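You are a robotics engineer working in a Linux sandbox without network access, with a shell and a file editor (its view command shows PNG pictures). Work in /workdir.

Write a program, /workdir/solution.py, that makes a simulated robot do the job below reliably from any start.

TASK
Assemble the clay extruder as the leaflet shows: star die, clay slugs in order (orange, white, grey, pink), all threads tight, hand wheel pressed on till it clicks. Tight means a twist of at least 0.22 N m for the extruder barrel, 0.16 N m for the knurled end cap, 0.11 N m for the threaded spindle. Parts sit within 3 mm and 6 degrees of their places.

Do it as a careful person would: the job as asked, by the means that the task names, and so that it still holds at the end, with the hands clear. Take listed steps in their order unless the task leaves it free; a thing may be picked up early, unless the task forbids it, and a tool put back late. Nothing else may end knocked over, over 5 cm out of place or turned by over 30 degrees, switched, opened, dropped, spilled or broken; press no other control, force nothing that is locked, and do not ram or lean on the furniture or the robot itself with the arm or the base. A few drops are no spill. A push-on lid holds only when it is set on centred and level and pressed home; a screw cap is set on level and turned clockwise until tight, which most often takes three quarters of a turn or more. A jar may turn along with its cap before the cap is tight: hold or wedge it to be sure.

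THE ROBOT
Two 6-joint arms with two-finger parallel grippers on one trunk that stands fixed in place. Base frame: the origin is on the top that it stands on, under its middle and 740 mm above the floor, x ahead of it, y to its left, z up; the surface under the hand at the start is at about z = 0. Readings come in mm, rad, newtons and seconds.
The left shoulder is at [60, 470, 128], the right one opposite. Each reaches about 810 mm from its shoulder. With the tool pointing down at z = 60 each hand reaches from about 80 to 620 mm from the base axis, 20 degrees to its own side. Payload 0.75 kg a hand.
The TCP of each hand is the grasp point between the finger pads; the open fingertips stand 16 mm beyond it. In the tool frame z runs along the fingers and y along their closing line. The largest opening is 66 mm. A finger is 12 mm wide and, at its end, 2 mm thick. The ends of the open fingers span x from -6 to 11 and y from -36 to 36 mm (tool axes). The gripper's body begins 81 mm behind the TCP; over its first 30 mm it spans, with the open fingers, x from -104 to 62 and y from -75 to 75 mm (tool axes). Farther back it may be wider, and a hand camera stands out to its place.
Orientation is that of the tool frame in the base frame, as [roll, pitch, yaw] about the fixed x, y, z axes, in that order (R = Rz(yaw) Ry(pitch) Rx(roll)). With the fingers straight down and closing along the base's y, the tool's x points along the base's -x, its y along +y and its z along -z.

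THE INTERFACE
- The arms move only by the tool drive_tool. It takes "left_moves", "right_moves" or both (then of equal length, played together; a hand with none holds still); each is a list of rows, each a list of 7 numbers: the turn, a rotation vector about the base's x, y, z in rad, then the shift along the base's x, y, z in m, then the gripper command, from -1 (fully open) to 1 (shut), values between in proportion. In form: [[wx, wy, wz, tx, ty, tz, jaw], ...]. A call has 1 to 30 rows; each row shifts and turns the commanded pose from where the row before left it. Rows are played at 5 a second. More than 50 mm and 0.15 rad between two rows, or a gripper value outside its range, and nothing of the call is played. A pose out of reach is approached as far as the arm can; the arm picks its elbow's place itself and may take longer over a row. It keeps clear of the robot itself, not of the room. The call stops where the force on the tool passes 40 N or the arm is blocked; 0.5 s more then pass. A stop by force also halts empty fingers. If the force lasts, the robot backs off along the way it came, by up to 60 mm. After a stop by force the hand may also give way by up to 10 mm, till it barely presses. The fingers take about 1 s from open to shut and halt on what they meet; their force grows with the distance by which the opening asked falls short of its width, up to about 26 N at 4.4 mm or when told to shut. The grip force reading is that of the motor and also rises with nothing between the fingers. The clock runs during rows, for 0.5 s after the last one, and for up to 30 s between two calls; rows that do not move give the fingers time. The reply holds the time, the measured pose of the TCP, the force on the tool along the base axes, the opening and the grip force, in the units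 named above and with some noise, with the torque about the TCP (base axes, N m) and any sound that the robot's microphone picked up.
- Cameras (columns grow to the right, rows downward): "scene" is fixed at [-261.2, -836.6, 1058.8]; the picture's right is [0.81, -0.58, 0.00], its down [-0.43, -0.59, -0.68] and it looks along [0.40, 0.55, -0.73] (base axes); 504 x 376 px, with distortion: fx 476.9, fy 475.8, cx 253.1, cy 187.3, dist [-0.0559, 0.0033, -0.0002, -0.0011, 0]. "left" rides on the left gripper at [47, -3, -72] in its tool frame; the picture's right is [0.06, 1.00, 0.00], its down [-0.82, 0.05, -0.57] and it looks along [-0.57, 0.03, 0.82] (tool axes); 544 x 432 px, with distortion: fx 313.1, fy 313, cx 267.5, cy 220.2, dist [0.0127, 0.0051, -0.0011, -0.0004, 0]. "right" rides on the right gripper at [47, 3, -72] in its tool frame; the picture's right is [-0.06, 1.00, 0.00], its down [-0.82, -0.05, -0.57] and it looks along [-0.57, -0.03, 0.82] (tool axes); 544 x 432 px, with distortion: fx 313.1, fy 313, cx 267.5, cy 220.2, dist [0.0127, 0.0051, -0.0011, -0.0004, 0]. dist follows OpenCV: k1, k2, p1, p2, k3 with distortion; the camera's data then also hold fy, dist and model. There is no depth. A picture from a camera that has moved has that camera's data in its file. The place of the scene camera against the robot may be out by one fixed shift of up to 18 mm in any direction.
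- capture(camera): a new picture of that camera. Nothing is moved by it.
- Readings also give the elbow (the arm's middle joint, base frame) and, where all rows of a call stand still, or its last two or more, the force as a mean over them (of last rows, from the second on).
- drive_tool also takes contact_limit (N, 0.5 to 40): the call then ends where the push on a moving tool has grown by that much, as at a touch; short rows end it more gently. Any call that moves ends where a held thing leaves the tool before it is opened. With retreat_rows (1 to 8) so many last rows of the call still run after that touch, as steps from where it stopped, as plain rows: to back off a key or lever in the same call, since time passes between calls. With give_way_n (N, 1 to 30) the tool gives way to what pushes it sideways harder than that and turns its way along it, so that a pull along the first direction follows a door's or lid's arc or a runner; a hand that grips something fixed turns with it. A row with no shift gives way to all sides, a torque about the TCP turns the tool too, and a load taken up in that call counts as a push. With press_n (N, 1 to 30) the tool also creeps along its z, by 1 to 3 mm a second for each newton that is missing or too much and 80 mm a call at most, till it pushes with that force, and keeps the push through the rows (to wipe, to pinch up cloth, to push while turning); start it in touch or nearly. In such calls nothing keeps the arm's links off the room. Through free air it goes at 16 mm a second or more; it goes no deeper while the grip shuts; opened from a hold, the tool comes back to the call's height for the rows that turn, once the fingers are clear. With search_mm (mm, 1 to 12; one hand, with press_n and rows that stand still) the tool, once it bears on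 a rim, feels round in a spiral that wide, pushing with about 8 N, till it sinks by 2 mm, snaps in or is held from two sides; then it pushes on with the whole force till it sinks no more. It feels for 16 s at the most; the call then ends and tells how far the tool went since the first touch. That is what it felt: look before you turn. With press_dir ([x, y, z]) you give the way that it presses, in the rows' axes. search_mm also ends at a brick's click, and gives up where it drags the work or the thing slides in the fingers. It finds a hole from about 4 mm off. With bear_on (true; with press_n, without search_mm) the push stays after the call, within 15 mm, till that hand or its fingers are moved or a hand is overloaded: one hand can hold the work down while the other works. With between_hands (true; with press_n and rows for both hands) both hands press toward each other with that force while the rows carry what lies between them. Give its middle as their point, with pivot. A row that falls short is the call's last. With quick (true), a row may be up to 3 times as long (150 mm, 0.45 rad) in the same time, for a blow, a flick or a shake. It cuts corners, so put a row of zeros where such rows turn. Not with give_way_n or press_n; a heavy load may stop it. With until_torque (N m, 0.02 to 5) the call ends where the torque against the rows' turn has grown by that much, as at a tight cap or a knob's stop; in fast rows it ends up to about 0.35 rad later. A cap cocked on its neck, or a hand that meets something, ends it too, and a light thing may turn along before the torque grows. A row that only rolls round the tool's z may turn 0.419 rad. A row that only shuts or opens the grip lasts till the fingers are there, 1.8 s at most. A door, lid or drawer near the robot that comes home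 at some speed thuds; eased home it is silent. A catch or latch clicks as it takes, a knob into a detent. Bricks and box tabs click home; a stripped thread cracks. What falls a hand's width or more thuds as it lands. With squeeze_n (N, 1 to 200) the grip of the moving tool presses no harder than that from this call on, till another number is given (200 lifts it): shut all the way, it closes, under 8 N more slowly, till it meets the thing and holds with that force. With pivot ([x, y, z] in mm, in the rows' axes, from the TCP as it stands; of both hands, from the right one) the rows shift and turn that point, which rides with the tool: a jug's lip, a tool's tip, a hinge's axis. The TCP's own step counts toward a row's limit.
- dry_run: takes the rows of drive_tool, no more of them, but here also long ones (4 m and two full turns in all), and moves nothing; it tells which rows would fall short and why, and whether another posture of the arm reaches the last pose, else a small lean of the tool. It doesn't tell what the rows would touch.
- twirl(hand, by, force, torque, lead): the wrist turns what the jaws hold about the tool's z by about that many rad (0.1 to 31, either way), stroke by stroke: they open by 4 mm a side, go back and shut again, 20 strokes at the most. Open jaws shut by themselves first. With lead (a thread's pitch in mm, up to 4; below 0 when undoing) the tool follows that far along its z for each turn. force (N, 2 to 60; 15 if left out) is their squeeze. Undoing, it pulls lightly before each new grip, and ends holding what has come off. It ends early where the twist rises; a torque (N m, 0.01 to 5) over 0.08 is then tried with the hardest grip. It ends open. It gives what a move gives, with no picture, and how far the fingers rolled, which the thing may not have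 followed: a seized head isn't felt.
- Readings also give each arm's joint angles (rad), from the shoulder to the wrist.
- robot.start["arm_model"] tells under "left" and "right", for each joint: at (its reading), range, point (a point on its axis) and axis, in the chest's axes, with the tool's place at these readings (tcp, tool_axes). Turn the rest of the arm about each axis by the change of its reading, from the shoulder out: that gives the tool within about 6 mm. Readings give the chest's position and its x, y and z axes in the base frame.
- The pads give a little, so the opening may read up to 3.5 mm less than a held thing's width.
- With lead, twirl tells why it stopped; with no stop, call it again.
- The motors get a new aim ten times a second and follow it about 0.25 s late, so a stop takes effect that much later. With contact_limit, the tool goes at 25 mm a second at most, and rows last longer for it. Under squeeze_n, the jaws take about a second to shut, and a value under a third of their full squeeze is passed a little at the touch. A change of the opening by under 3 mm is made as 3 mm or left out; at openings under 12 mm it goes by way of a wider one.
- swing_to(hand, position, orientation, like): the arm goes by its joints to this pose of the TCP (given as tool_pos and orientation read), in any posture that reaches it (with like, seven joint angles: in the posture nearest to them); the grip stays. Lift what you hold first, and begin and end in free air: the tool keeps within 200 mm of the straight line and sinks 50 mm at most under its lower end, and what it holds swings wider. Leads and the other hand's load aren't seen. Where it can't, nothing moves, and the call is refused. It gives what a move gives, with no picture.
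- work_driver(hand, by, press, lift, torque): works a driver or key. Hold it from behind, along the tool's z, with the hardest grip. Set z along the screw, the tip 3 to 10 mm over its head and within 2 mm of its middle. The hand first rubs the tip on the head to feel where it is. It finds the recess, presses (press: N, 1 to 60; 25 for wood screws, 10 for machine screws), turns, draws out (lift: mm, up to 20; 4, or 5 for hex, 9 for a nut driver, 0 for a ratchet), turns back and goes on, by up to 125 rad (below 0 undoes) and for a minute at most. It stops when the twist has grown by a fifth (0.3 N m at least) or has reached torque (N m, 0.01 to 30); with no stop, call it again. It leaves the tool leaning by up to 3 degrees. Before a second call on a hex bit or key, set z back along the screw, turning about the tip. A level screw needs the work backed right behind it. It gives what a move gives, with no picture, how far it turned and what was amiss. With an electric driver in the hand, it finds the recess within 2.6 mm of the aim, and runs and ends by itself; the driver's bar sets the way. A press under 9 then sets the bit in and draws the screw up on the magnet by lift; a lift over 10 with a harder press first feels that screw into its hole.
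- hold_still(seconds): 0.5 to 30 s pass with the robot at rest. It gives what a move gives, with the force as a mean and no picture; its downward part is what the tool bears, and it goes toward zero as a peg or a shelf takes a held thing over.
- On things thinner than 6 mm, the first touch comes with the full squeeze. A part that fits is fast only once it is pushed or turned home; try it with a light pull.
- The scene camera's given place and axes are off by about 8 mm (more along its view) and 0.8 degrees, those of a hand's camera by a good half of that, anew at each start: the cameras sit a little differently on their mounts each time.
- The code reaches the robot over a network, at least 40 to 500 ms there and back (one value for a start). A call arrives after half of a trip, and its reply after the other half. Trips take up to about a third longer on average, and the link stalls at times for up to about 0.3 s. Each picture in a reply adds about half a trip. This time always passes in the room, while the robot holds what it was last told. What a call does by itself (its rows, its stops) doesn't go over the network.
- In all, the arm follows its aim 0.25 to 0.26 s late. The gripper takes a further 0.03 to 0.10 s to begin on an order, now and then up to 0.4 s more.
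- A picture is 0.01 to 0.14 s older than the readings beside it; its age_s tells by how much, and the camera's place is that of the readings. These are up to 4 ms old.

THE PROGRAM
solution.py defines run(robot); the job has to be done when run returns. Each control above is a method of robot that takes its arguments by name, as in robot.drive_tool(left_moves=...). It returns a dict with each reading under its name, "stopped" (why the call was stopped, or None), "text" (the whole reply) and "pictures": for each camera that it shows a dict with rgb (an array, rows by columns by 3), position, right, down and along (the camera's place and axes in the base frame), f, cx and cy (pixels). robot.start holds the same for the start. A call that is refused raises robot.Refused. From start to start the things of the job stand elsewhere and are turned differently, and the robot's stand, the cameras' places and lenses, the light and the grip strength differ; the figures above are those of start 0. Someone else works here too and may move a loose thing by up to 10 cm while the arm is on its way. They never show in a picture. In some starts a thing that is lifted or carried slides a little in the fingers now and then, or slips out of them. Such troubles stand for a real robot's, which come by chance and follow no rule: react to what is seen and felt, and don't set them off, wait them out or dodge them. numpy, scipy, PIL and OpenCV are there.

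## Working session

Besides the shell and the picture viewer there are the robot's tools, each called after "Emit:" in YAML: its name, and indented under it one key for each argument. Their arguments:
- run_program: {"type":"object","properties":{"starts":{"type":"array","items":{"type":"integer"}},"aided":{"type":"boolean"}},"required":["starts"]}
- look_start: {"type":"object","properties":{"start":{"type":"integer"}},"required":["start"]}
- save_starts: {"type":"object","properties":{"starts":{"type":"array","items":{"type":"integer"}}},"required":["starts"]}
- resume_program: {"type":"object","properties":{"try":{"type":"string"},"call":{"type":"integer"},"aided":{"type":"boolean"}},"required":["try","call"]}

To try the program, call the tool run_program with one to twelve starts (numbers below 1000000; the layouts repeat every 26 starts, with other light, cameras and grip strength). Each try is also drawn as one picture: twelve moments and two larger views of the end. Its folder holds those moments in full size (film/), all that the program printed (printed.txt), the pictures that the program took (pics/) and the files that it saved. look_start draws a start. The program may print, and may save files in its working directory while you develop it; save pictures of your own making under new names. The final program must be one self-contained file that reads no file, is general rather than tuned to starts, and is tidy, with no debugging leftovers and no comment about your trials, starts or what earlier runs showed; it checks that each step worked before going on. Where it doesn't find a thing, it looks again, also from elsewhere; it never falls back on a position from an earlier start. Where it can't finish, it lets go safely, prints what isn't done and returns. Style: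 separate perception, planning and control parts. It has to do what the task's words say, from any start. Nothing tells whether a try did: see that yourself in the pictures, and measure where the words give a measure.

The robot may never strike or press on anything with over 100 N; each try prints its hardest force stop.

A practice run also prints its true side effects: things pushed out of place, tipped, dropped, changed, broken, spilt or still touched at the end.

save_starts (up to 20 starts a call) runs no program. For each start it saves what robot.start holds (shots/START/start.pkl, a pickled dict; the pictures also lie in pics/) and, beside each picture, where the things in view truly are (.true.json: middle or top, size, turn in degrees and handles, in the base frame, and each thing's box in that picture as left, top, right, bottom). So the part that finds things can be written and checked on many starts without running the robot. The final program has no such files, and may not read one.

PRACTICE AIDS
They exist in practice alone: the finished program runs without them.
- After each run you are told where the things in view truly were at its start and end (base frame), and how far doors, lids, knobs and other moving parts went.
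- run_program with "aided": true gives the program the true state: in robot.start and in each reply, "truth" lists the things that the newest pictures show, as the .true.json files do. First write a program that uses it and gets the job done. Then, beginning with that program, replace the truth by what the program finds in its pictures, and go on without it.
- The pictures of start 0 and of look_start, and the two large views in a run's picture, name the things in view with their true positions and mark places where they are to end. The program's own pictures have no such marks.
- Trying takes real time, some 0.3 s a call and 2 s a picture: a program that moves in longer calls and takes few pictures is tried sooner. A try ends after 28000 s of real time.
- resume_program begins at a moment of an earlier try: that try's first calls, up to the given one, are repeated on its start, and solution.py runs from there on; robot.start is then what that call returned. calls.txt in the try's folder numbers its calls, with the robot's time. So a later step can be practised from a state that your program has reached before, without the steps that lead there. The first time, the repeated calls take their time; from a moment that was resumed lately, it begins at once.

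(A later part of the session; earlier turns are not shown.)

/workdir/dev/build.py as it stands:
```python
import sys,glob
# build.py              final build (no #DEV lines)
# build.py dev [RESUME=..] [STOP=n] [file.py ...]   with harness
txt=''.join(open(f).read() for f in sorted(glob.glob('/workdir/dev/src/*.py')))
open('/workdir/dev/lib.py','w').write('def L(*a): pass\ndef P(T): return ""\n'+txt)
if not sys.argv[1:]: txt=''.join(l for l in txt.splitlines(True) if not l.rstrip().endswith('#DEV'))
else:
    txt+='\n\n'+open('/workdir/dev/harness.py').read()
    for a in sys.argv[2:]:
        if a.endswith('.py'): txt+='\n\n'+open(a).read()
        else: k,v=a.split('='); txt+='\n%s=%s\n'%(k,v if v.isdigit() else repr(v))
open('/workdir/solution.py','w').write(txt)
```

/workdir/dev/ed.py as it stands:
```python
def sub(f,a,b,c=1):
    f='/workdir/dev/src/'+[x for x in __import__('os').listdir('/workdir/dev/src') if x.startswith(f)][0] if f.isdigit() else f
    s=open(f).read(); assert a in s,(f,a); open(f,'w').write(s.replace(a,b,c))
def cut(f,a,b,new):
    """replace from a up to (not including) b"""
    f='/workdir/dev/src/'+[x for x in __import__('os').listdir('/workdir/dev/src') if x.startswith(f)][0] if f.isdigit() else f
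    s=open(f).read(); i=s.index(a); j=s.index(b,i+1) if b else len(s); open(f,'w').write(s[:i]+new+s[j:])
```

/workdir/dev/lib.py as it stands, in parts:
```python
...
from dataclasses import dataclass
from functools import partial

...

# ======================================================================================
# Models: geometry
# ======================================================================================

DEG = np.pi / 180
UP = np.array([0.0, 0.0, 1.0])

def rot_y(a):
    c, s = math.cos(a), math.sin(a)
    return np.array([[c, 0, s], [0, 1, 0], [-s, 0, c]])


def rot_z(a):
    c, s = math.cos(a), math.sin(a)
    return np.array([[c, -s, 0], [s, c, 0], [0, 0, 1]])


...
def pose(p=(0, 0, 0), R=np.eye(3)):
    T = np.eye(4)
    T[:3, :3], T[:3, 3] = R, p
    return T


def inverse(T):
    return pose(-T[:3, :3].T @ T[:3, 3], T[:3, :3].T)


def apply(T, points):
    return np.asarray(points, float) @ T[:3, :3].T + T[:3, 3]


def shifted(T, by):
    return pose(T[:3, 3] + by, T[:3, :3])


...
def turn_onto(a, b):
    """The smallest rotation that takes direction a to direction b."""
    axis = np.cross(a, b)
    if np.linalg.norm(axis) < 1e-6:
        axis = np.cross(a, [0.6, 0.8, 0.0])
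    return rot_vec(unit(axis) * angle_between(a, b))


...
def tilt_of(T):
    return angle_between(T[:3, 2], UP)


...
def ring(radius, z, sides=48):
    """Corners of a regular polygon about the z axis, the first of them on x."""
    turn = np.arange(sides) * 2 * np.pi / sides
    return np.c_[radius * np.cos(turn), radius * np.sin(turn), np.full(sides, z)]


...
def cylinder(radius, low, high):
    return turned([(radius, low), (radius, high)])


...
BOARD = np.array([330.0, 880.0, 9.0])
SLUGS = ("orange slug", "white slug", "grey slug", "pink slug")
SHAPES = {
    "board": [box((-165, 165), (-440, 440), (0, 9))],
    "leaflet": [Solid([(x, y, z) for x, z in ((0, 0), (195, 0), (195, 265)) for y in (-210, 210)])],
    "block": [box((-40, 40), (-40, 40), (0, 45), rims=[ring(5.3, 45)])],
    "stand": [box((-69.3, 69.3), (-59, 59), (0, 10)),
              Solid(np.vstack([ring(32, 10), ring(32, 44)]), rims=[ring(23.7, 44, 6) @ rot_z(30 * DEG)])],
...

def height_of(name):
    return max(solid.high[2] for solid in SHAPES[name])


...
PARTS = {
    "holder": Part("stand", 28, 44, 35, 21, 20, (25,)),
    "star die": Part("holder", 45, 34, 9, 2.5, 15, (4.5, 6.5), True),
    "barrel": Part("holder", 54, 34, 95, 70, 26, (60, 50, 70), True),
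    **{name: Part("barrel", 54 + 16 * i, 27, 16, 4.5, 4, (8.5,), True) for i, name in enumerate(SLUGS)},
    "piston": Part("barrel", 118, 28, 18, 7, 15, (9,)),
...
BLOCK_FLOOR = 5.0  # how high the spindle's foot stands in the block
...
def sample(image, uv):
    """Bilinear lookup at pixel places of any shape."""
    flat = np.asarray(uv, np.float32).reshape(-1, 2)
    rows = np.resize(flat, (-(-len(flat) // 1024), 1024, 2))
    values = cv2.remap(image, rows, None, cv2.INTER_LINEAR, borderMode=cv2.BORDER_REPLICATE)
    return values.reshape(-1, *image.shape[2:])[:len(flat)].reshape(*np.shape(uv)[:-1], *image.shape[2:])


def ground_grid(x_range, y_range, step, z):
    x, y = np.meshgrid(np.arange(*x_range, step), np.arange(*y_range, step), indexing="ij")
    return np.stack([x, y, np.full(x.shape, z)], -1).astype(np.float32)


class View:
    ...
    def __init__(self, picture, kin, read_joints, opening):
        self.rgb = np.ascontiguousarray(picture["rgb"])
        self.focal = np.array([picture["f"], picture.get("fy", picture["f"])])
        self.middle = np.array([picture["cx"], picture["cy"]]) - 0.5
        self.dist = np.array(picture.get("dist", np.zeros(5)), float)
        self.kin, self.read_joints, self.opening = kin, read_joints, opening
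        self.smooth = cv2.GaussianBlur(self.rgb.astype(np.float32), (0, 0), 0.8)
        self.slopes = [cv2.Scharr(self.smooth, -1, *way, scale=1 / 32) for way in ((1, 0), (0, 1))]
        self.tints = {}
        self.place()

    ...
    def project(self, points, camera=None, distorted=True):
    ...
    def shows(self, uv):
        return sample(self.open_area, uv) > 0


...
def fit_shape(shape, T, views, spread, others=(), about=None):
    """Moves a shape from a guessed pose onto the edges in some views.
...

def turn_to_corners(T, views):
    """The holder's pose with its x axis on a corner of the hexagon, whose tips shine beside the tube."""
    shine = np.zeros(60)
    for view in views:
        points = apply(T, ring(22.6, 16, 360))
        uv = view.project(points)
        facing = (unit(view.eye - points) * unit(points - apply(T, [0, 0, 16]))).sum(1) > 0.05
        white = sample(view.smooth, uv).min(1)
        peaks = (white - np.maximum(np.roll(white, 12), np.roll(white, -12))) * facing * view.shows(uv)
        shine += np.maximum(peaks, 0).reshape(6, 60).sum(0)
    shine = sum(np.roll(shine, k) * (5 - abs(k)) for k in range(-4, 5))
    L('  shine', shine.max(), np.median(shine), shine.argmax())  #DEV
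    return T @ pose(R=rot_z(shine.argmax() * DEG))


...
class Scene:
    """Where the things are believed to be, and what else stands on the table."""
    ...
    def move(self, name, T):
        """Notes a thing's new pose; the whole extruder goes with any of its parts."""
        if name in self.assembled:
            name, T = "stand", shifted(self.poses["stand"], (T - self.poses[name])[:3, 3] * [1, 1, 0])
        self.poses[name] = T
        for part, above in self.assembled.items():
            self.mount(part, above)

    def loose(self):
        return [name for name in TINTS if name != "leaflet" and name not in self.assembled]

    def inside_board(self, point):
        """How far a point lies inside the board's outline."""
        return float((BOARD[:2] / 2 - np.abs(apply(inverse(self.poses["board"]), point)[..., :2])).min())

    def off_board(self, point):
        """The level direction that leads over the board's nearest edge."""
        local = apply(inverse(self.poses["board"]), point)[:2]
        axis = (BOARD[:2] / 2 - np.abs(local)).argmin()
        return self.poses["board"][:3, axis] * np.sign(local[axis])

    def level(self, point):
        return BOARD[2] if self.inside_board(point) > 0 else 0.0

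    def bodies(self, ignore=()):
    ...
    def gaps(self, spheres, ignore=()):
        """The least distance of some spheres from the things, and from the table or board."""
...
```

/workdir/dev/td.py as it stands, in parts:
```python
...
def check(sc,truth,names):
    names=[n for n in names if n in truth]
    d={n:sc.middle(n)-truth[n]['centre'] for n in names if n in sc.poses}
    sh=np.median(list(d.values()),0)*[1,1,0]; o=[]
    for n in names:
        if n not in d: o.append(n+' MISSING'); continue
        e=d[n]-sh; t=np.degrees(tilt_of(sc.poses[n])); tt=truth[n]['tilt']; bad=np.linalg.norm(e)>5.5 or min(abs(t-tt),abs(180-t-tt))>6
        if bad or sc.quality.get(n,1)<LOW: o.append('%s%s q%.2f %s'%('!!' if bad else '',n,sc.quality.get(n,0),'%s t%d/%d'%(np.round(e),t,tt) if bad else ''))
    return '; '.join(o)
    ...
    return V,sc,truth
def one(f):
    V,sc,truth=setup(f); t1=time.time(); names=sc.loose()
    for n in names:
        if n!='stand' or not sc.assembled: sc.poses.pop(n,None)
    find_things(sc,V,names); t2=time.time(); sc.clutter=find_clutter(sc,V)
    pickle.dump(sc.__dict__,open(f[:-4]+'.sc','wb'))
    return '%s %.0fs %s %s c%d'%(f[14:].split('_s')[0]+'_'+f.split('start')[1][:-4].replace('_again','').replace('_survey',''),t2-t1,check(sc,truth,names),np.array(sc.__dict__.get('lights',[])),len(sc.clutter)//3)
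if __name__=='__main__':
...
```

View /workdir/out/a.png

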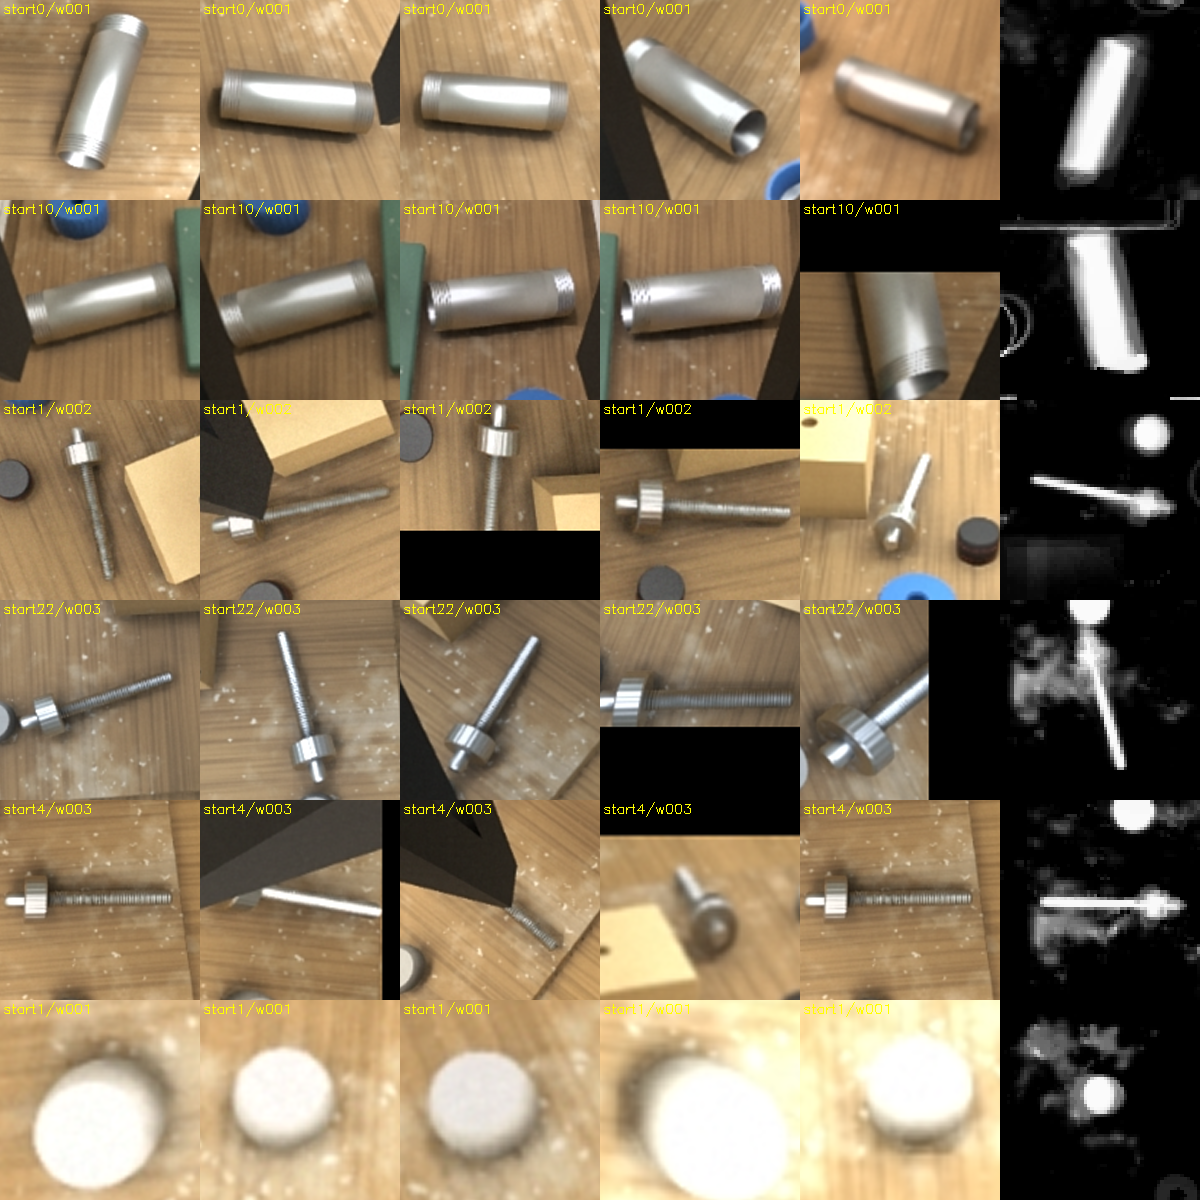

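```bash
cd /workdir/dev; cp -r src src_ctx5; cat > src/50_find.py <<'EOF'


# ======================================================================================
# Perception: colours
# ======================================================================================

TINTS = {"stand": "green", "block": "pine", "holder": "blue", "cap": "blue", "star die": "gold", "orange slug": "orange",
         "pink slug": "pink", "wheel": "dark", "square die": "dark", "piston": "dark", "white slug": "pale",
         "grey slug": "pale", "barrel": "steel", "spindle": "steel"}  # the easiest to find come first
MAP_STEP = 2.5
MAP_RANGE = (30, 700), (-560, 520)


def ramp(x, low, high):
    return np.clip((x - low) / (high - low), 0, 1)


def against_wood(view):
    """Redness, blueness and lightness of each pixel, as logarithms against the wood about it."""
    if view.colours is None:
        r, g, b = cv2.split(np.log(view.smooth + 6))
        red, blue = r - g, b - g
        warm = (red > 0.08) & (blue < -0.15) & (view.open_area > 0)
        if warm.any():
            red, blue = red - np.median(red[warm]), blue - np.median(blue[warm])
        wood = (np.hypot(red, blue) < 0.06) * view.open_area.astype(np.float32) + 1e-4
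        total, count = (cv2.GaussianBlur(cv2.resize(a, None, fx=1 / 8, fy=1 / 8, interpolation=cv2.INTER_AREA), (0, 0), 6)
                        for a in (g * wood, wood))
        view.colours = cv2.merge([red, blue, g - cv2.resize(total / count, g.shape[::-1])])
    return view.colours


def share_of(tint, colours):
    """How much some colours have of a tint, from 0 to 1."""
    red, blue, light = np.moveaxis(colours, -1, 0)
    cool, green = blue - red, ramp(-red - blue, 0.08, 0.18) * ramp(-red, 0.26, 0.36)
    neutral = ramp(cool, 0.85, 0.7) * (1 - green)
    plain = neutral * ramp(cool, 0.25, 0.42) * ramp(red, -0.04, -0.13)
    return {
        "green": lambda: green,
        "blue": lambda: ramp(cool, 0.7, 0.95) * (1 - green),
        "pink": lambda: ramp(red + blue, 0.17, 0.28) * ramp(blue, 0.2, 0.3) * ramp(cool, 0.7, 0.6),
        "orange": lambda: ramp(red + 0.4 * blue, 0.05, 0.14) * ramp(blue, 0.25, 0.17),
        "gold": lambda: np.maximum(ramp(blue, -0.1, -0.25),
                                   0.7 * ramp(light, 0.2, 0.35) * ramp(red, -0.08, -0.15) * ramp(red + blue, 0.12, 0.02)),
        "dark": lambda: plain * ramp(light, 0.03, -0.12),
        "pale": lambda: plain * ramp(light, -0.08, 0.06),
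        "steel": lambda: neutral * ramp(cool, 0.1, 0.35),
        "pine": lambda: ramp(light, 0.15, 0.35) * ramp(np.abs(blue), 0.2, 0.1),
        "shade": lambda: ramp(light, -0.2, -0.5),
        "odd": lambda: np.maximum(ramp(np.hypot(red, blue), 0.12, 0.25) * ramp(light, 0.1, -0.05),
                                  ramp(np.hypot(red, blue), 0.3, 0.4)),
    }[tint]()


def looks(name, T):
    """The shape and the tint by which a thing is known. An upright barrel mirrors the table, but for its mouth."""
    if name == "barrel" and tilt_of(T) < 30 * DEG:
        return BARREL_MOUTH, "shade"
    return SHAPES[name], TINTS[name]


def silhouette(shape, T, view):
    mask = np.zeros(view.open_area.shape, np.uint8)
    for solid in shape:
        corners = apply(T, solid.corners)
        if ((corners - view.eye) @ view.camera[:3, 2]).min() < 15:
            corners = np.vstack([corners, apply(T, solid.edges[:, :3])])
            corners = corners[(corners - view.eye) @ view.camera[:3, 2] > 15]
        if len(corners) > 2:
            cv2.fillConvexPoly(mask, cv2.convexHull(np.round(view.project(corners, distorted=False)).astype(np.int32)), 1)
    return mask


def unexplained(scene, view, ignore=()):
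    """The pixels that show none of the things that have been found."""
    covered = sum(silhouette(SHAPES[name], T, view) for name, T in scene.poses.items() if name not in ("board", *ignore))
    return view.open_area * (cv2.dilate(view.open_area * 0 + covered, np.ones((5, 5))) == 0)


def tint_contrast(scene, name, T, views):
    """How much more of its tint there is within a thing's outline than in a band about it."""
    (shape, tint), sums = looks(name, T), np.zeros((2, 2))
    for view in views:
        mask = silhouette(shape, T, view)
        for row, area in zip(sums, (cv2.erode(mask, np.ones((3, 3))), cv2.dilate(mask, np.ones((15, 15))) - mask)):
            values = share_of(tint, against_wood(view)[(area & view.open_area) > 0])
            row += values.sum(), len(values)
    inside, outside = sums[:, 0] / np.maximum(sums[:, 1], 1)
    return inside - 0.7 * outside


def lightness(T, views):
    """How light a slug's upper side is against the wood; where the picture is burnt out it may be lighter."""
    values = []
    for view in best_views(views, T[:3, 3], 6):
        uv = view.project(apply(T, 8 * UP) + np.vstack([ring(r, 8, 12) for r in (3, 6)]))
        if view.shows(uv).all():
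            burnt = ramp(np.median(sample(view.smooth, uv)[:, 1]), 235, 250)
            values.append(np.median(sample(against_wood(view), uv)[:, 2]) + 0.25 * burnt)
    return np.median(values) if values else 0.3


def tint_from_above(views, masks, tint, z):
    """A map of the table with a tint's mean over all views at one height, and the views' weight."""
    grid = ground_grid(*MAP_RANGE, MAP_STEP, z)
    total, weights = np.zeros((2, *grid.shape[:2]), np.float32)
    for view, mask in zip(views, masks):
        uv = view.project(grid).astype(np.float32)
        weight = cv2.remap(mask, uv, None, cv2.INTER_NEAREST) * ramp(np.linalg.norm(grid - view.eye, axis=-1), 600, 250)
        seen = weight > 0
        total[seen] += weight[seen] * share_of(tint, cv2.remap(against_wood(view), uv, None, cv2.INTER_LINEAR)[seen])
        weights += weight
    return grid, total / (weights + 0.05), weights


# ======================================================================================
# Perception: finding the things
# ======================================================================================


def about_middle(name, middle, R):
    return pose(middle, R) @ pose([0, 0, -height_of(name) / 2])


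def resting(name, point, R, level):
    """The pose of a thing that is turned by R and touches a level, with its middle over a point."""
    T = about_middle(name, [*point[:2], 0], R)
    lowest = min(apply(T, solid.corners)[:, 2].min() for solid in SHAPES[name])
    return shifted(T, (level - min(lowest, T[2, 3])) * UP)


def lying(yaw, name=None):
    return rot_z(yaw * DEG) @ rot_y((83.5 if name == "spindle" else 90) * DEG)


def outlines_from_above(name):
    """Sets of orientations in which a thing may rest and looks alike from above, each with the height to look at."""
    if name == "barrel":
        return [([lying(yaw) for yaw in range(0, 180, 6)], 26), ([np.eye(3)], 102)]
    if name == "spindle":
        return [([lying(yaw, name) for yaw in range(0, 360, 5)], 18)]
    turns = [rot_z(yaw * DEG) for yaw in range(0, {"stand": 180, "block": 90}.get(name, 1), 10)]
    return [(turns, {"block": 50, "holder": 36, "star die": 14, "square die": 16}.get(name, 23))]


def footprint(name, R):
    """A filter that answers to a thing's outline from above, with nothing like it about."""
    outlines = [apply(about_middle(name, [0, 0, 0], R), solid.corners)[:, :2] / MAP_STEP for solid in SHAPES[name]]
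    half = int(max(np.abs(o).max() for o in outlines)) + 7
    mask = np.zeros((2 * half + 1,) * 2, np.uint8)
    for outline in outlines:
        cv2.fillConvexPoly(mask, cv2.convexHull(np.round(outline[:, ::-1] + half).astype(np.int32)), 1)
    band = cv2.dilate(mask, np.ones((11, 11))) - cv2.dilate(mask, np.ones((3, 3)))
    return (mask / mask.sum() - band / band.sum()).astype(np.float32)


def guesses(scene, name, map_of):
    """Rough poses where the maps of the table show something like a thing."""
    for turns, height in outlines_from_above(name):
        grid, votes, _ = map_of(looks(name, pose(R=turns[0]))[1], height)
        answers = np.array([cv2.filter2D(votes, -1, footprint(name, R)) for R in turns])
        best = answers.max(0) * (np.hypot(grid[..., 0] - 60, np.abs(grid[..., 1]) - 470) < 720)
        peaks = np.argwhere((best == cv2.dilate(best, np.ones((13, 13)))) & (best > max(0.12, 0.5 * best.max())))
        for row, col in sorted(peaks, key=lambda p: -best[tuple(p)])[:4]:
            point = grid[row, col].astype(float)
            yield resting(name, point, turns[answers[:, row, col].argmax()], scene.level(point, name))
    if name == "spindle" and "block" in scene.poses:
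        yield pose(apply(scene.poses["block"], BLOCK_FLOOR * UP))


def attitudes(scene, name, T, slack):
    """The ways in which a thing may rest near a guess: a pose, how far off it may be, and how likely it is."""
    middle, width = apply(T, [0, 0, height_of(name) / 2]), 2 * max(solid.high[0] for solid in SHAPES[name])
    level, at_edge = scene.level(middle, name), abs(scene.inside_board(middle)) < width / 2 + 3
    if name not in PARTS:
        yield T, (slack, slack, 0.5, 0, 0, 1.3 * slack * (name != "square die")), 1.0
    elif name in ("barrel", "spindle"):
        yield T, (slack, slack, *((0.5, 0, 0, 0) if tilt_of(T) < 30 * DEG else (0.6 * slack, 0, 0.6 * slack, 4))), 1.0
    else:
        for z in {level, 0.0, BOARD[2]} if at_edge else {level}:
            yield resting(name, middle, np.eye(3), z), (slack, slack, 0.5, 0, 0, 0), 1.0
        for slope in (20, 31, 42) if at_edge else ():
            R = turn_onto(np.array([1.0, 0, 0]), scene.off_board(middle)) @ rot_y(slope * DEG)
            yield resting(name, middle, R, 0.0), (slack, slack, 0.7, 1.5, 5, 0), 0.96
        for yaw in range(0, 180, 30) if name in SLUGS else ():
            yield resting(name, middle, lying(yaw), level), (slack, slack, 1, 0, 0, 15), 0.85


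def best_views(views, point, count=4):
    def merit(view):
        uv = view.project(point + ring(15, 0, 6))
        return view.shows(uv).mean() / np.linalg.norm(point - view.eye)
    return sorted((v for v in views if merit(v) > 0), key=merit, reverse=True)[:count]


def refine(scene, name, guess, views, slack):
    """Fits a thing that rests within slack mm of a guess: its pose and how well it fits (0 to 1)."""
    middle = apply(guess, [0, 0, height_of(name) / 2])
    views, fits = best_views(views, middle), []
    others = [(SHAPES[n], T) for n, T in scene.poses.items()
              if n not in (name, "board") and np.linalg.norm(T[:2, 3] - middle[:2]) < 130]
    for T, spread, likely in attitudes(scene, name, guess, slack):
        about = pose(apply(T, [0, 0, height_of(name) / 2]), rot_z(math.atan2(T[1, 2], T[0, 2])))
        T, support = fit_shape(SHAPES[name], T, views, spread, others, about)
        fits.append((support * likely, len(fits), T))
    support, _, T = max(fits)
    return T, support * float(ramp(tint_contrast(scene, name, T, views), 0.0, 0.45))


def find_board(specks, views):
    """The board's pose, roughly from the heights of the table's specks, then from its edges."""
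    high = specks[:, 2] > BOARD[2] / 2
    centres = ground_grid((250, 450), (-150, 150), 4.0, 0.0).reshape(-1, 3).astype(float)
    wrong = (np.all(np.abs(specks[:, :2] - centres[:, None, :2]) < BOARD[:2] / 2, axis=2) != high).sum(1)
    return fit_shape(SHAPES["board"], pose(centres[wrong <= wrong.min() + 2].mean(0)), views, (10, 16, 0, 0, 0, 2))[0]


def find_leaflet(views):
    """The leaflet's pose, from the wide pale face behind the board; None if it isn't seen."""
    grid, votes, _ = tint_from_above(views, [view.open_area for view in views], "pale", 3.0)
    width, depth = int(420 / MAP_STEP), int(25 / MAP_STEP)
    step = np.full((2 * depth + 1, width + 2 * depth + 1), -1.0, np.float32)
    step[depth:, depth:-depth] = 1
    answer = cv2.filter2D(votes, -1, step / (width * depth))
    row, col = np.unravel_index(answer.argmax(), answer.shape)
    if answer[row, col] < 0.2:
        return None
    return fit_shape(SHAPES["leaflet"], pose([*grid[row, col, :2], 0]), views, (6, 10, 0, 0, 0, 3))[0]


def find_group(scene, views, names):
    """Finds things of one tint, the best fits first."""
    masks = [unexplained(scene, view) for view in views]
    map_of = cache(partial(tint_from_above, views, masks))
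    fits = [(name, *refine(scene, name, T, views, 5)) for name in names for T in guesses(scene, name, map_of)]
    scene.fits = getattr(scene, 'fits', []) + fits  #DEV
    for name, T, quality in sorted(fits, key=lambda fit: -fit[2]):
        middle = apply(T, [0, 0, height_of(name) / 2])
        ruled_out = any(n == name and np.linalg.norm(middle - place) < 15 for n, place in scene.ruled_out)
        if quality > 0.27 and name not in scene.poses and not ruled_out and scene.gaps(np.r_[middle, 0][None])[0] > 3:
            scene.poses[name] = T
            scene.quality[name] = quality  #DEV


def find_things(scene, views, names):
    """Looks for these things in the views and enters those that it finds in the scene."""
    if "stand" in names and scene.assembled:
        bare = Scene()
        bare.poses["board"] = scene.poses["board"]
        find_group(bare, views, ["stand"])
        scene.move("stand", bare.poses.get("stand", scene.poses["stand"]))
        names = [name for name in names if name != "stand"]
    for name in names:
        scene.poses.pop(name, None)
    for _, group in itertools.groupby((n for n in TINTS if n in names), key=lambda n: (TINTS[n], n == "spindle")):
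        find_group(scene, views, list(group))
    pale = ["white slug", "grey slug"]
    if set(pale) <= set(names):
        found = sorted(((lightness(T, views), T) for T in (scene.poses.pop(n) for n in pale if n in scene.poses)),
                       key=lambda pair: -pair[0])
        if len(found) == 1 and found[0][0] < 0.35:
            pale.reverse()
        scene.poses.update(zip(pale, (T for _, T in found)))
        scene.lights = [f[0] for f in found]  #DEV


def find_clutter(scene, views):
    """Points on whatever else stands on the table."""
    grid, votes, weights = tint_from_above(views, [unexplained(scene, view) for view in views], "odd", 30.0)
    solid = cv2.morphologyEx(((votes > 0.75) & (weights > 0.5)).astype(np.uint8), cv2.MORPH_OPEN, np.ones((7, 7)))
    points = grid[::4, ::4][solid[::4, ::4] > 0].astype(float)
    points = np.array([p for p in points if scene.gaps(np.r_[p, 0][None])[0] > 15]).reshape(-1, 3)
    return np.vstack([points + [0, 0, rise] for rise in (-15, 10, 35)])


EOF
python3 - <<'EOF'
from ed import *
s=open('src_ctx5/50_find.py').read()
open('src/55_measure.py','w').write('''# ======================================================================================
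# Perception: measuring from close by
# ======================================================================================


'''+s[s.index('def turn_to_corners'):])
sub('10','from functools import partial','from functools import cache, partial')
sub('40','self.tints = {}','self.colours = None')
sub('30','''

def height_of''','''BARREL_MOUTH = [cylinder(15.3, 94, 95)]


def height_of''')
sub('60','''        return [name for name in TINTS if name != "leaflet" and name not in self.assembled]''','''        return [name for name in TINTS if name not in self.assembled]''')
sub('60','''    def level(self, point):
        return BOARD[2] if self.inside_board(point) > 0 else 0.0
''','''    def level(self, point, name=None):
        """The height at which a thing rests over a point."""
        for under in ("stand", "block") if name in PARTS else ():
            top = SHAPES[under][0].high
            if under in self.poses and np.all(np.abs(apply(inverse(self.poses[under]), point)[:2]) < top[:2]):
                return self.poses[under][2, 3] + top[2]
        return BOARD[2] if self.inside_board(point) > 0 else 0.0
''')
sub('td.py',"def one(f):\n","""def rivals(sc,truth):
    o={}
    for n,T,q in sc.fits:
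        m=apply(T,[0,0,height_of(n)/2]); near=min(truth,key=lambda k:np.linalg.norm(m-truth[k]['centre'])); d=np.linalg.norm(m-truth[near]['centre'])
        if (d>20 or TINTS.get(near)!=TINTS[n]) and q>0.2: o[n]=max(o.get(n,(0,)),(round(q,2),near if d<40 else str(np.round(m))))
    return ' RIVALS '+' '.join('%s %s %s,'%(n,*v) for n,v in o.items()) if o else ''
def one(f):
""")
sub('td.py','check(sc,truth,names),np','check(sc,truth,names)+rivals(sc,truth),np')
sub('td.py','bad=np.linalg.norm(e)>5.5','bad=np.linalg.norm(e)>9')
EOF
python3 build.py dev; export OMP_NUM_THREADS=1; time python3 td.py '037*/w' '036_start0/w00' '036_start9/w'
```

```text
037_1/w001 6s  RIVALS wheel 0.22 [ 129. -437.   10.], square die 0.2 [29. -1.  5.], white slug 0.21 [ 643. -568.   15.], grey slug 0.21 [ 643. -568.   15.], barrel 0.28 [ 548. -567.   16.], [0.46 0.37] c39
037_1/w002 6s spindle MISSING RIVALS orange slug 0.22 sealed red paint pot, square die 0.21 [  90. -385.    5.], barrel 0.22 [34. -1. 17.], [0.62 0.37] c32
037_1/w003 6s  RIVALS square die 0.21 [33. -0.  4.], piston 0.32 [145. 432.   9.], barrel 0.23 sealed red paint pot, spindle 0.22 [ 618. -559.    9.], [0.52 0.39] c52
037_10/w001 5s !!grey slug q0.50 [ 1. -0. -1.] t20/32; spindle MISSING RIVALS wheel 0.25 [  92. -395.   10.], square die 0.24 [143. 434.   5.], barrel 0.29 [ 544. -565.   16.], [0.64 0.2 ] c62
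037_10/w002 6s !!barrel q0.44 [-11.  -3.  -1.] t91/90; spindle MISSING RIVALS wheel 0.2 [28.  0. 10.], barrel 0.29 [ 68. 375.  19.], [0.61 0.21] c58
037_10/w003 6s grey slug MISSING; spindle MISSING RIVALS star die 0.22 [ 166. -565.    5.], square die 0.29 [ 146. -433.    5.], piston 0.23 [146. 456.   9.], barrel 0.29 [ 557. -567.   12.], [0.68] c46
037_11/w001 5s !!white slug q0.62 [144. 161.   7.] t90/0; !!grey slug q0.27 [ 120. -174.    3.] t0/36; !!barrel q0.31 [  71. -548.   -8.] t89/90 RIVALS square die 0.24 [147. 433.   5.], white slug 0.27 barrel, grey slug 0.27 barrel, barrel 0.31 [ 540. -564.   18.], [0.72 0.56] c51
037_11/w002 6s !!grey slug q0.47 [ 1. -0. -2.] t19/36; barrel q0.28  RIVALS wheel 0.31 [ 94. 395.  10.], white slug 0.21 barrel, grey slug 0.21 barrel, [0.57 0.31] c30
037_11/w003 5s grey slug MISSING RIVALS wheel 0.23 [145. 446.  10.], white slug 0.26 barrel, grey slug 0.26 barrel, barrel 0.23 [ 553. -567.   17.], [0.56] c50
037_13/w001 6s  RIVALS white slug 0.25 [512. -63.  24.], grey slug 0.25 [512. -63.  24.], [0.55 0.29] c58
037_13/w002 6s spindle MISSING RIVALS orange slug 0.22 sealed red paint pot, [0.69 0.34] c59
037_13/w003 6s spindle q0.32  RIVALS wheel 0.23 [ 141. -443.   10.], square die 0.34 [145. 435.   5.], white slug 0.21 barrel, grey slug 0.21 barrel, barrel 0.22 sealed red paint pot, [0.65 0.27] c58
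037_15/w001 5s  RIVALS white slug 0.21 barrel, grey slug 0.21 barrel, barrel 0.25 [ 634. -565.   13.], [0.71 0.31] c46
037_15/w002 6s spindle MISSING RIVALS white slug 0.2 barrel, grey slug 0.2 barrel, [0.8  0.32] c29
037_15/w003 6s  RIVALS wheel 0.26 [141. 447.  10.], square die 0.38 [143. 435.   5.], barrel 0.23 [ 654. -566.   14.], [0.76 0.31] c45
037_19/w001 6s spindle MISSING RIVALS square die 0.2 [34. -1.  4.], white slug 0.26 barrel, grey slug 0.26 barrel, barrel 0.23 [ 130. -406.   18.], [0.78 0.29] c40
037_19/w002 6s piston MISSING; spindle MISSING RIVALS wheel 0.32 [ 84. 395.  10.], square die 0.3 [  97. -383.    5.], piston 0.27 [  98. -381.    9.], white slug 0.22 barrel, grey slug 0.22 barrel, [0.79 0.32] c37
037_19/w003 6s  RIVALS square die 0.36 [139. 436.   5.], piston 0.31 [142. 436.   9.], white slug 0.24 barrel, grey slug 0.24 barrel, barrel 0.24 [ 558. -564.   13.], [0.63 0.29] c42
037_22/w001 5s grey slug MISSING; !!barrel q0.39 [ 161. -718.   -8.] t89/90 RIVALS wheel 0.23 [  91. -395.   10.], square die 0.23 [146. 434.   4.], piston 0.21 [149. 433.   9.], barrel 0.39 [ 551. -567.   18.], spindle 0.23 grey slug, [0.8] c51
037_22/w002 6s  RIVALS wheel 0.29 [ 90. 394.   9.], [0.8  0.33] c29
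037_22/w003 6s spindle MISSING RIVALS wheel 0.22 [ 29. -10.  10.], barrel 0.24 [ 567. -568.   19.], spindle 0.2 [ 566. -559.   10.], [0.79 0.32] c42
037_24/w001 6s  RIVALS square die 0.2 [31. -5.  4.], barrel 0.24 [ 542. -568.   15.], [0.72 0.31] c28
037_24/w002 6s  RIVALS wheel 0.32 [ 84. 391.  10.], [0.64 0.29] c49
037_24/w003 5s spindle MISSING RIVALS wheel 0.2 [22. -9. 10.], square die 0.22 [31. -3.  4.], white slug 0.22 barrel, grey slug 0.22 barrel, barrel 0.24 [143. 433.  14.], [0.67 0.3 ] c49
037_4/w001 6s spindle MISSING RIVALS wheel 0.27 [ 150. -440.   22.], [0.7  0.32] c92
037_4/w002 5s  RIVALS orange slug 0.21 sealed red paint pot, wheel 0.2 [ 153. -478.   25.], [0.74 0.31] c91
037_4/w003 6s  RIVALS wheel 0.2 [21.  2. 10.], square die 0.24 [32. -0.  4.], piston 0.32 [ 158. -501.   18.], [0.75 0.3 ] c85
037_6/w001 5s grey slug MISSING RIVALS square die 0.21 [ 101. -386.    4.], white slug 0.24 barrel, grey slug 0.24 barrel, barrel 0.35 [ 563. -566.   14.], [0.7] c35
037_6/w002 5s grey slug MISSING; !!barrel q0.34 [ 2. 15. -2.] t92/90 RIVALS wheel 0.31 [ 90. 392.  10.], white slug 0.23 barrel, grey slug 0.23 barrel, [0.66] c25
037_6/w003 5s grey slug MISSING RIVALS wheel 0.25 [144. 446.  10.], square die 0.32 [146. 434.   5.], white slug 0.24 barrel, grey slug 0.24 barrel, barrel 0.31 [ 560. -568.   13.], spindle 0.22 [ 573. -556.   10.], [0.65] c43
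037_8/w001 5s !!orange slug q0.47 [ 0.  0. -6.] t0/38; spindle q0.33  RIVALS wheel 0.25 [141. 446.  18.], barrel 0.38 [ 563. -565.   14.], [0.83 0.32] c56
037_8/w002 5s !!orange slug q0.45 [ 1. -0. -2.] t21/38 RIVALS square die 0.22 [  88. -383.    5.], white slug 0.21 barrel, grey slug 0.21 barrel, [0.86 0.31] c63
037_8/w003 6s !!orange slug q0.50 [ 0.  0. -6.] t0/38 RIVALS square die 0.23 [30.  1.  5.], barrel 0.2 [ 145. -435.   26.], spindle 0.24 [ 552. -556.    9.], [0.82 0.33] c88
036_0/w001 5s !!orange slug q0.40 [-1.  0. -5.] t0/27; square die MISSING; grey slug MISSING RIVALS wheel 0.24 [ 153. -445.   22.], [0.68] c98
036_0/w002 6s !!orange slug q0.42 [ 1. -0. -1.] t16/27 RIVALS orange slug 0.22 sealed red paint pot, [0.82 0.28] c0
036_0/w003 5s !!orange slug q0.37 [-1. -0. -5.] t0/27; grey slug MISSING RIVALS wheel 0.22 [ 145. -441.   18.], [0.76] c98
036_9/w001 6s  RIVALS wheel 0.23 [158. 434.  25.], barrel 0.26 [ 535. -569.   19.], [0.67 0.3 ] c48
036_9/w021_recover 5s spindle MISSING RIVALS wheel 0.36 [ 96. 392.  10.], barrel 0.3 [ 524. -568.   20.], [0.67 0.31] c16
036_9/w022 6s spindle MISSING RIVALS wheel 0.24 [144. 440.  19.], piston 0.29 [ 146. -434.   18.], spindle 0.22 [ 555. -562.   10.], [0.58 0.3 ] c77
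036_9/w023 5s  RIVALS wheel 0.23 [ 149. -447.   22.], barrel 0.35 [ 538. -569.   19.], spindle 0.21 [ 543. -560.   10.], [0.58 0.29] c16
036_9/w036_recover 6s spindle MISSING RIVALS wheel 0.29 [ 94. 391.  10.], barrel 0.3 [ 524. -568.   19.], [0.75 0.32] c55
036_9/w037 5s spindle MISSING RIVALS wheel 0.24 [29.  4.  9.], piston 0.29 [ 146. -434.   18.], barrel 0.2 [149. 434.  17.], spindle 0.23 [ 639. -563.   10.], [0.72 0.3 ] c47
036_9/w038 6s  RIVALS wheel 0.23 [ 149. -447.   22.], barrel 0.23 [41.  3. 12.], spindle 0.22 [ 544. -561.   10.], [0.78 0.29] c54
036_9/w042_recover 5s spindle MISSING RIVALS orange slug 0.22 sealed red paint pot, wheel 0.31 [ 95. 392.  10.], piston 0.2 [156. 499.   9.], barrel 0.31 [ 524. -568.   19.], [0.59 0.31] c15
036_9/w043 5s spindle MISSING RIVALS piston 0.27 [ 146. -434.   18.], barrel 0.27 [ 549. -571.   19.], spindle 0.23 [ 556. -562.   10.], [0.76 0.3 ] c78
036_9/w044_recover 5s  RIVALS wheel 0.26 [ 150. -447.   22.], barrel 0.28 [ 560. -569.   20.], [0.73 0.29] c16
036_9/w045 5s spindle MISSING RIVALS wheel 0.29 [ 95. 391.  10.], barrel 0.32 [ 523. -567.   20.], [0.66 0.31] c58
real	2m31.972s
user	4m55.129s
sys	0m2.398s
```

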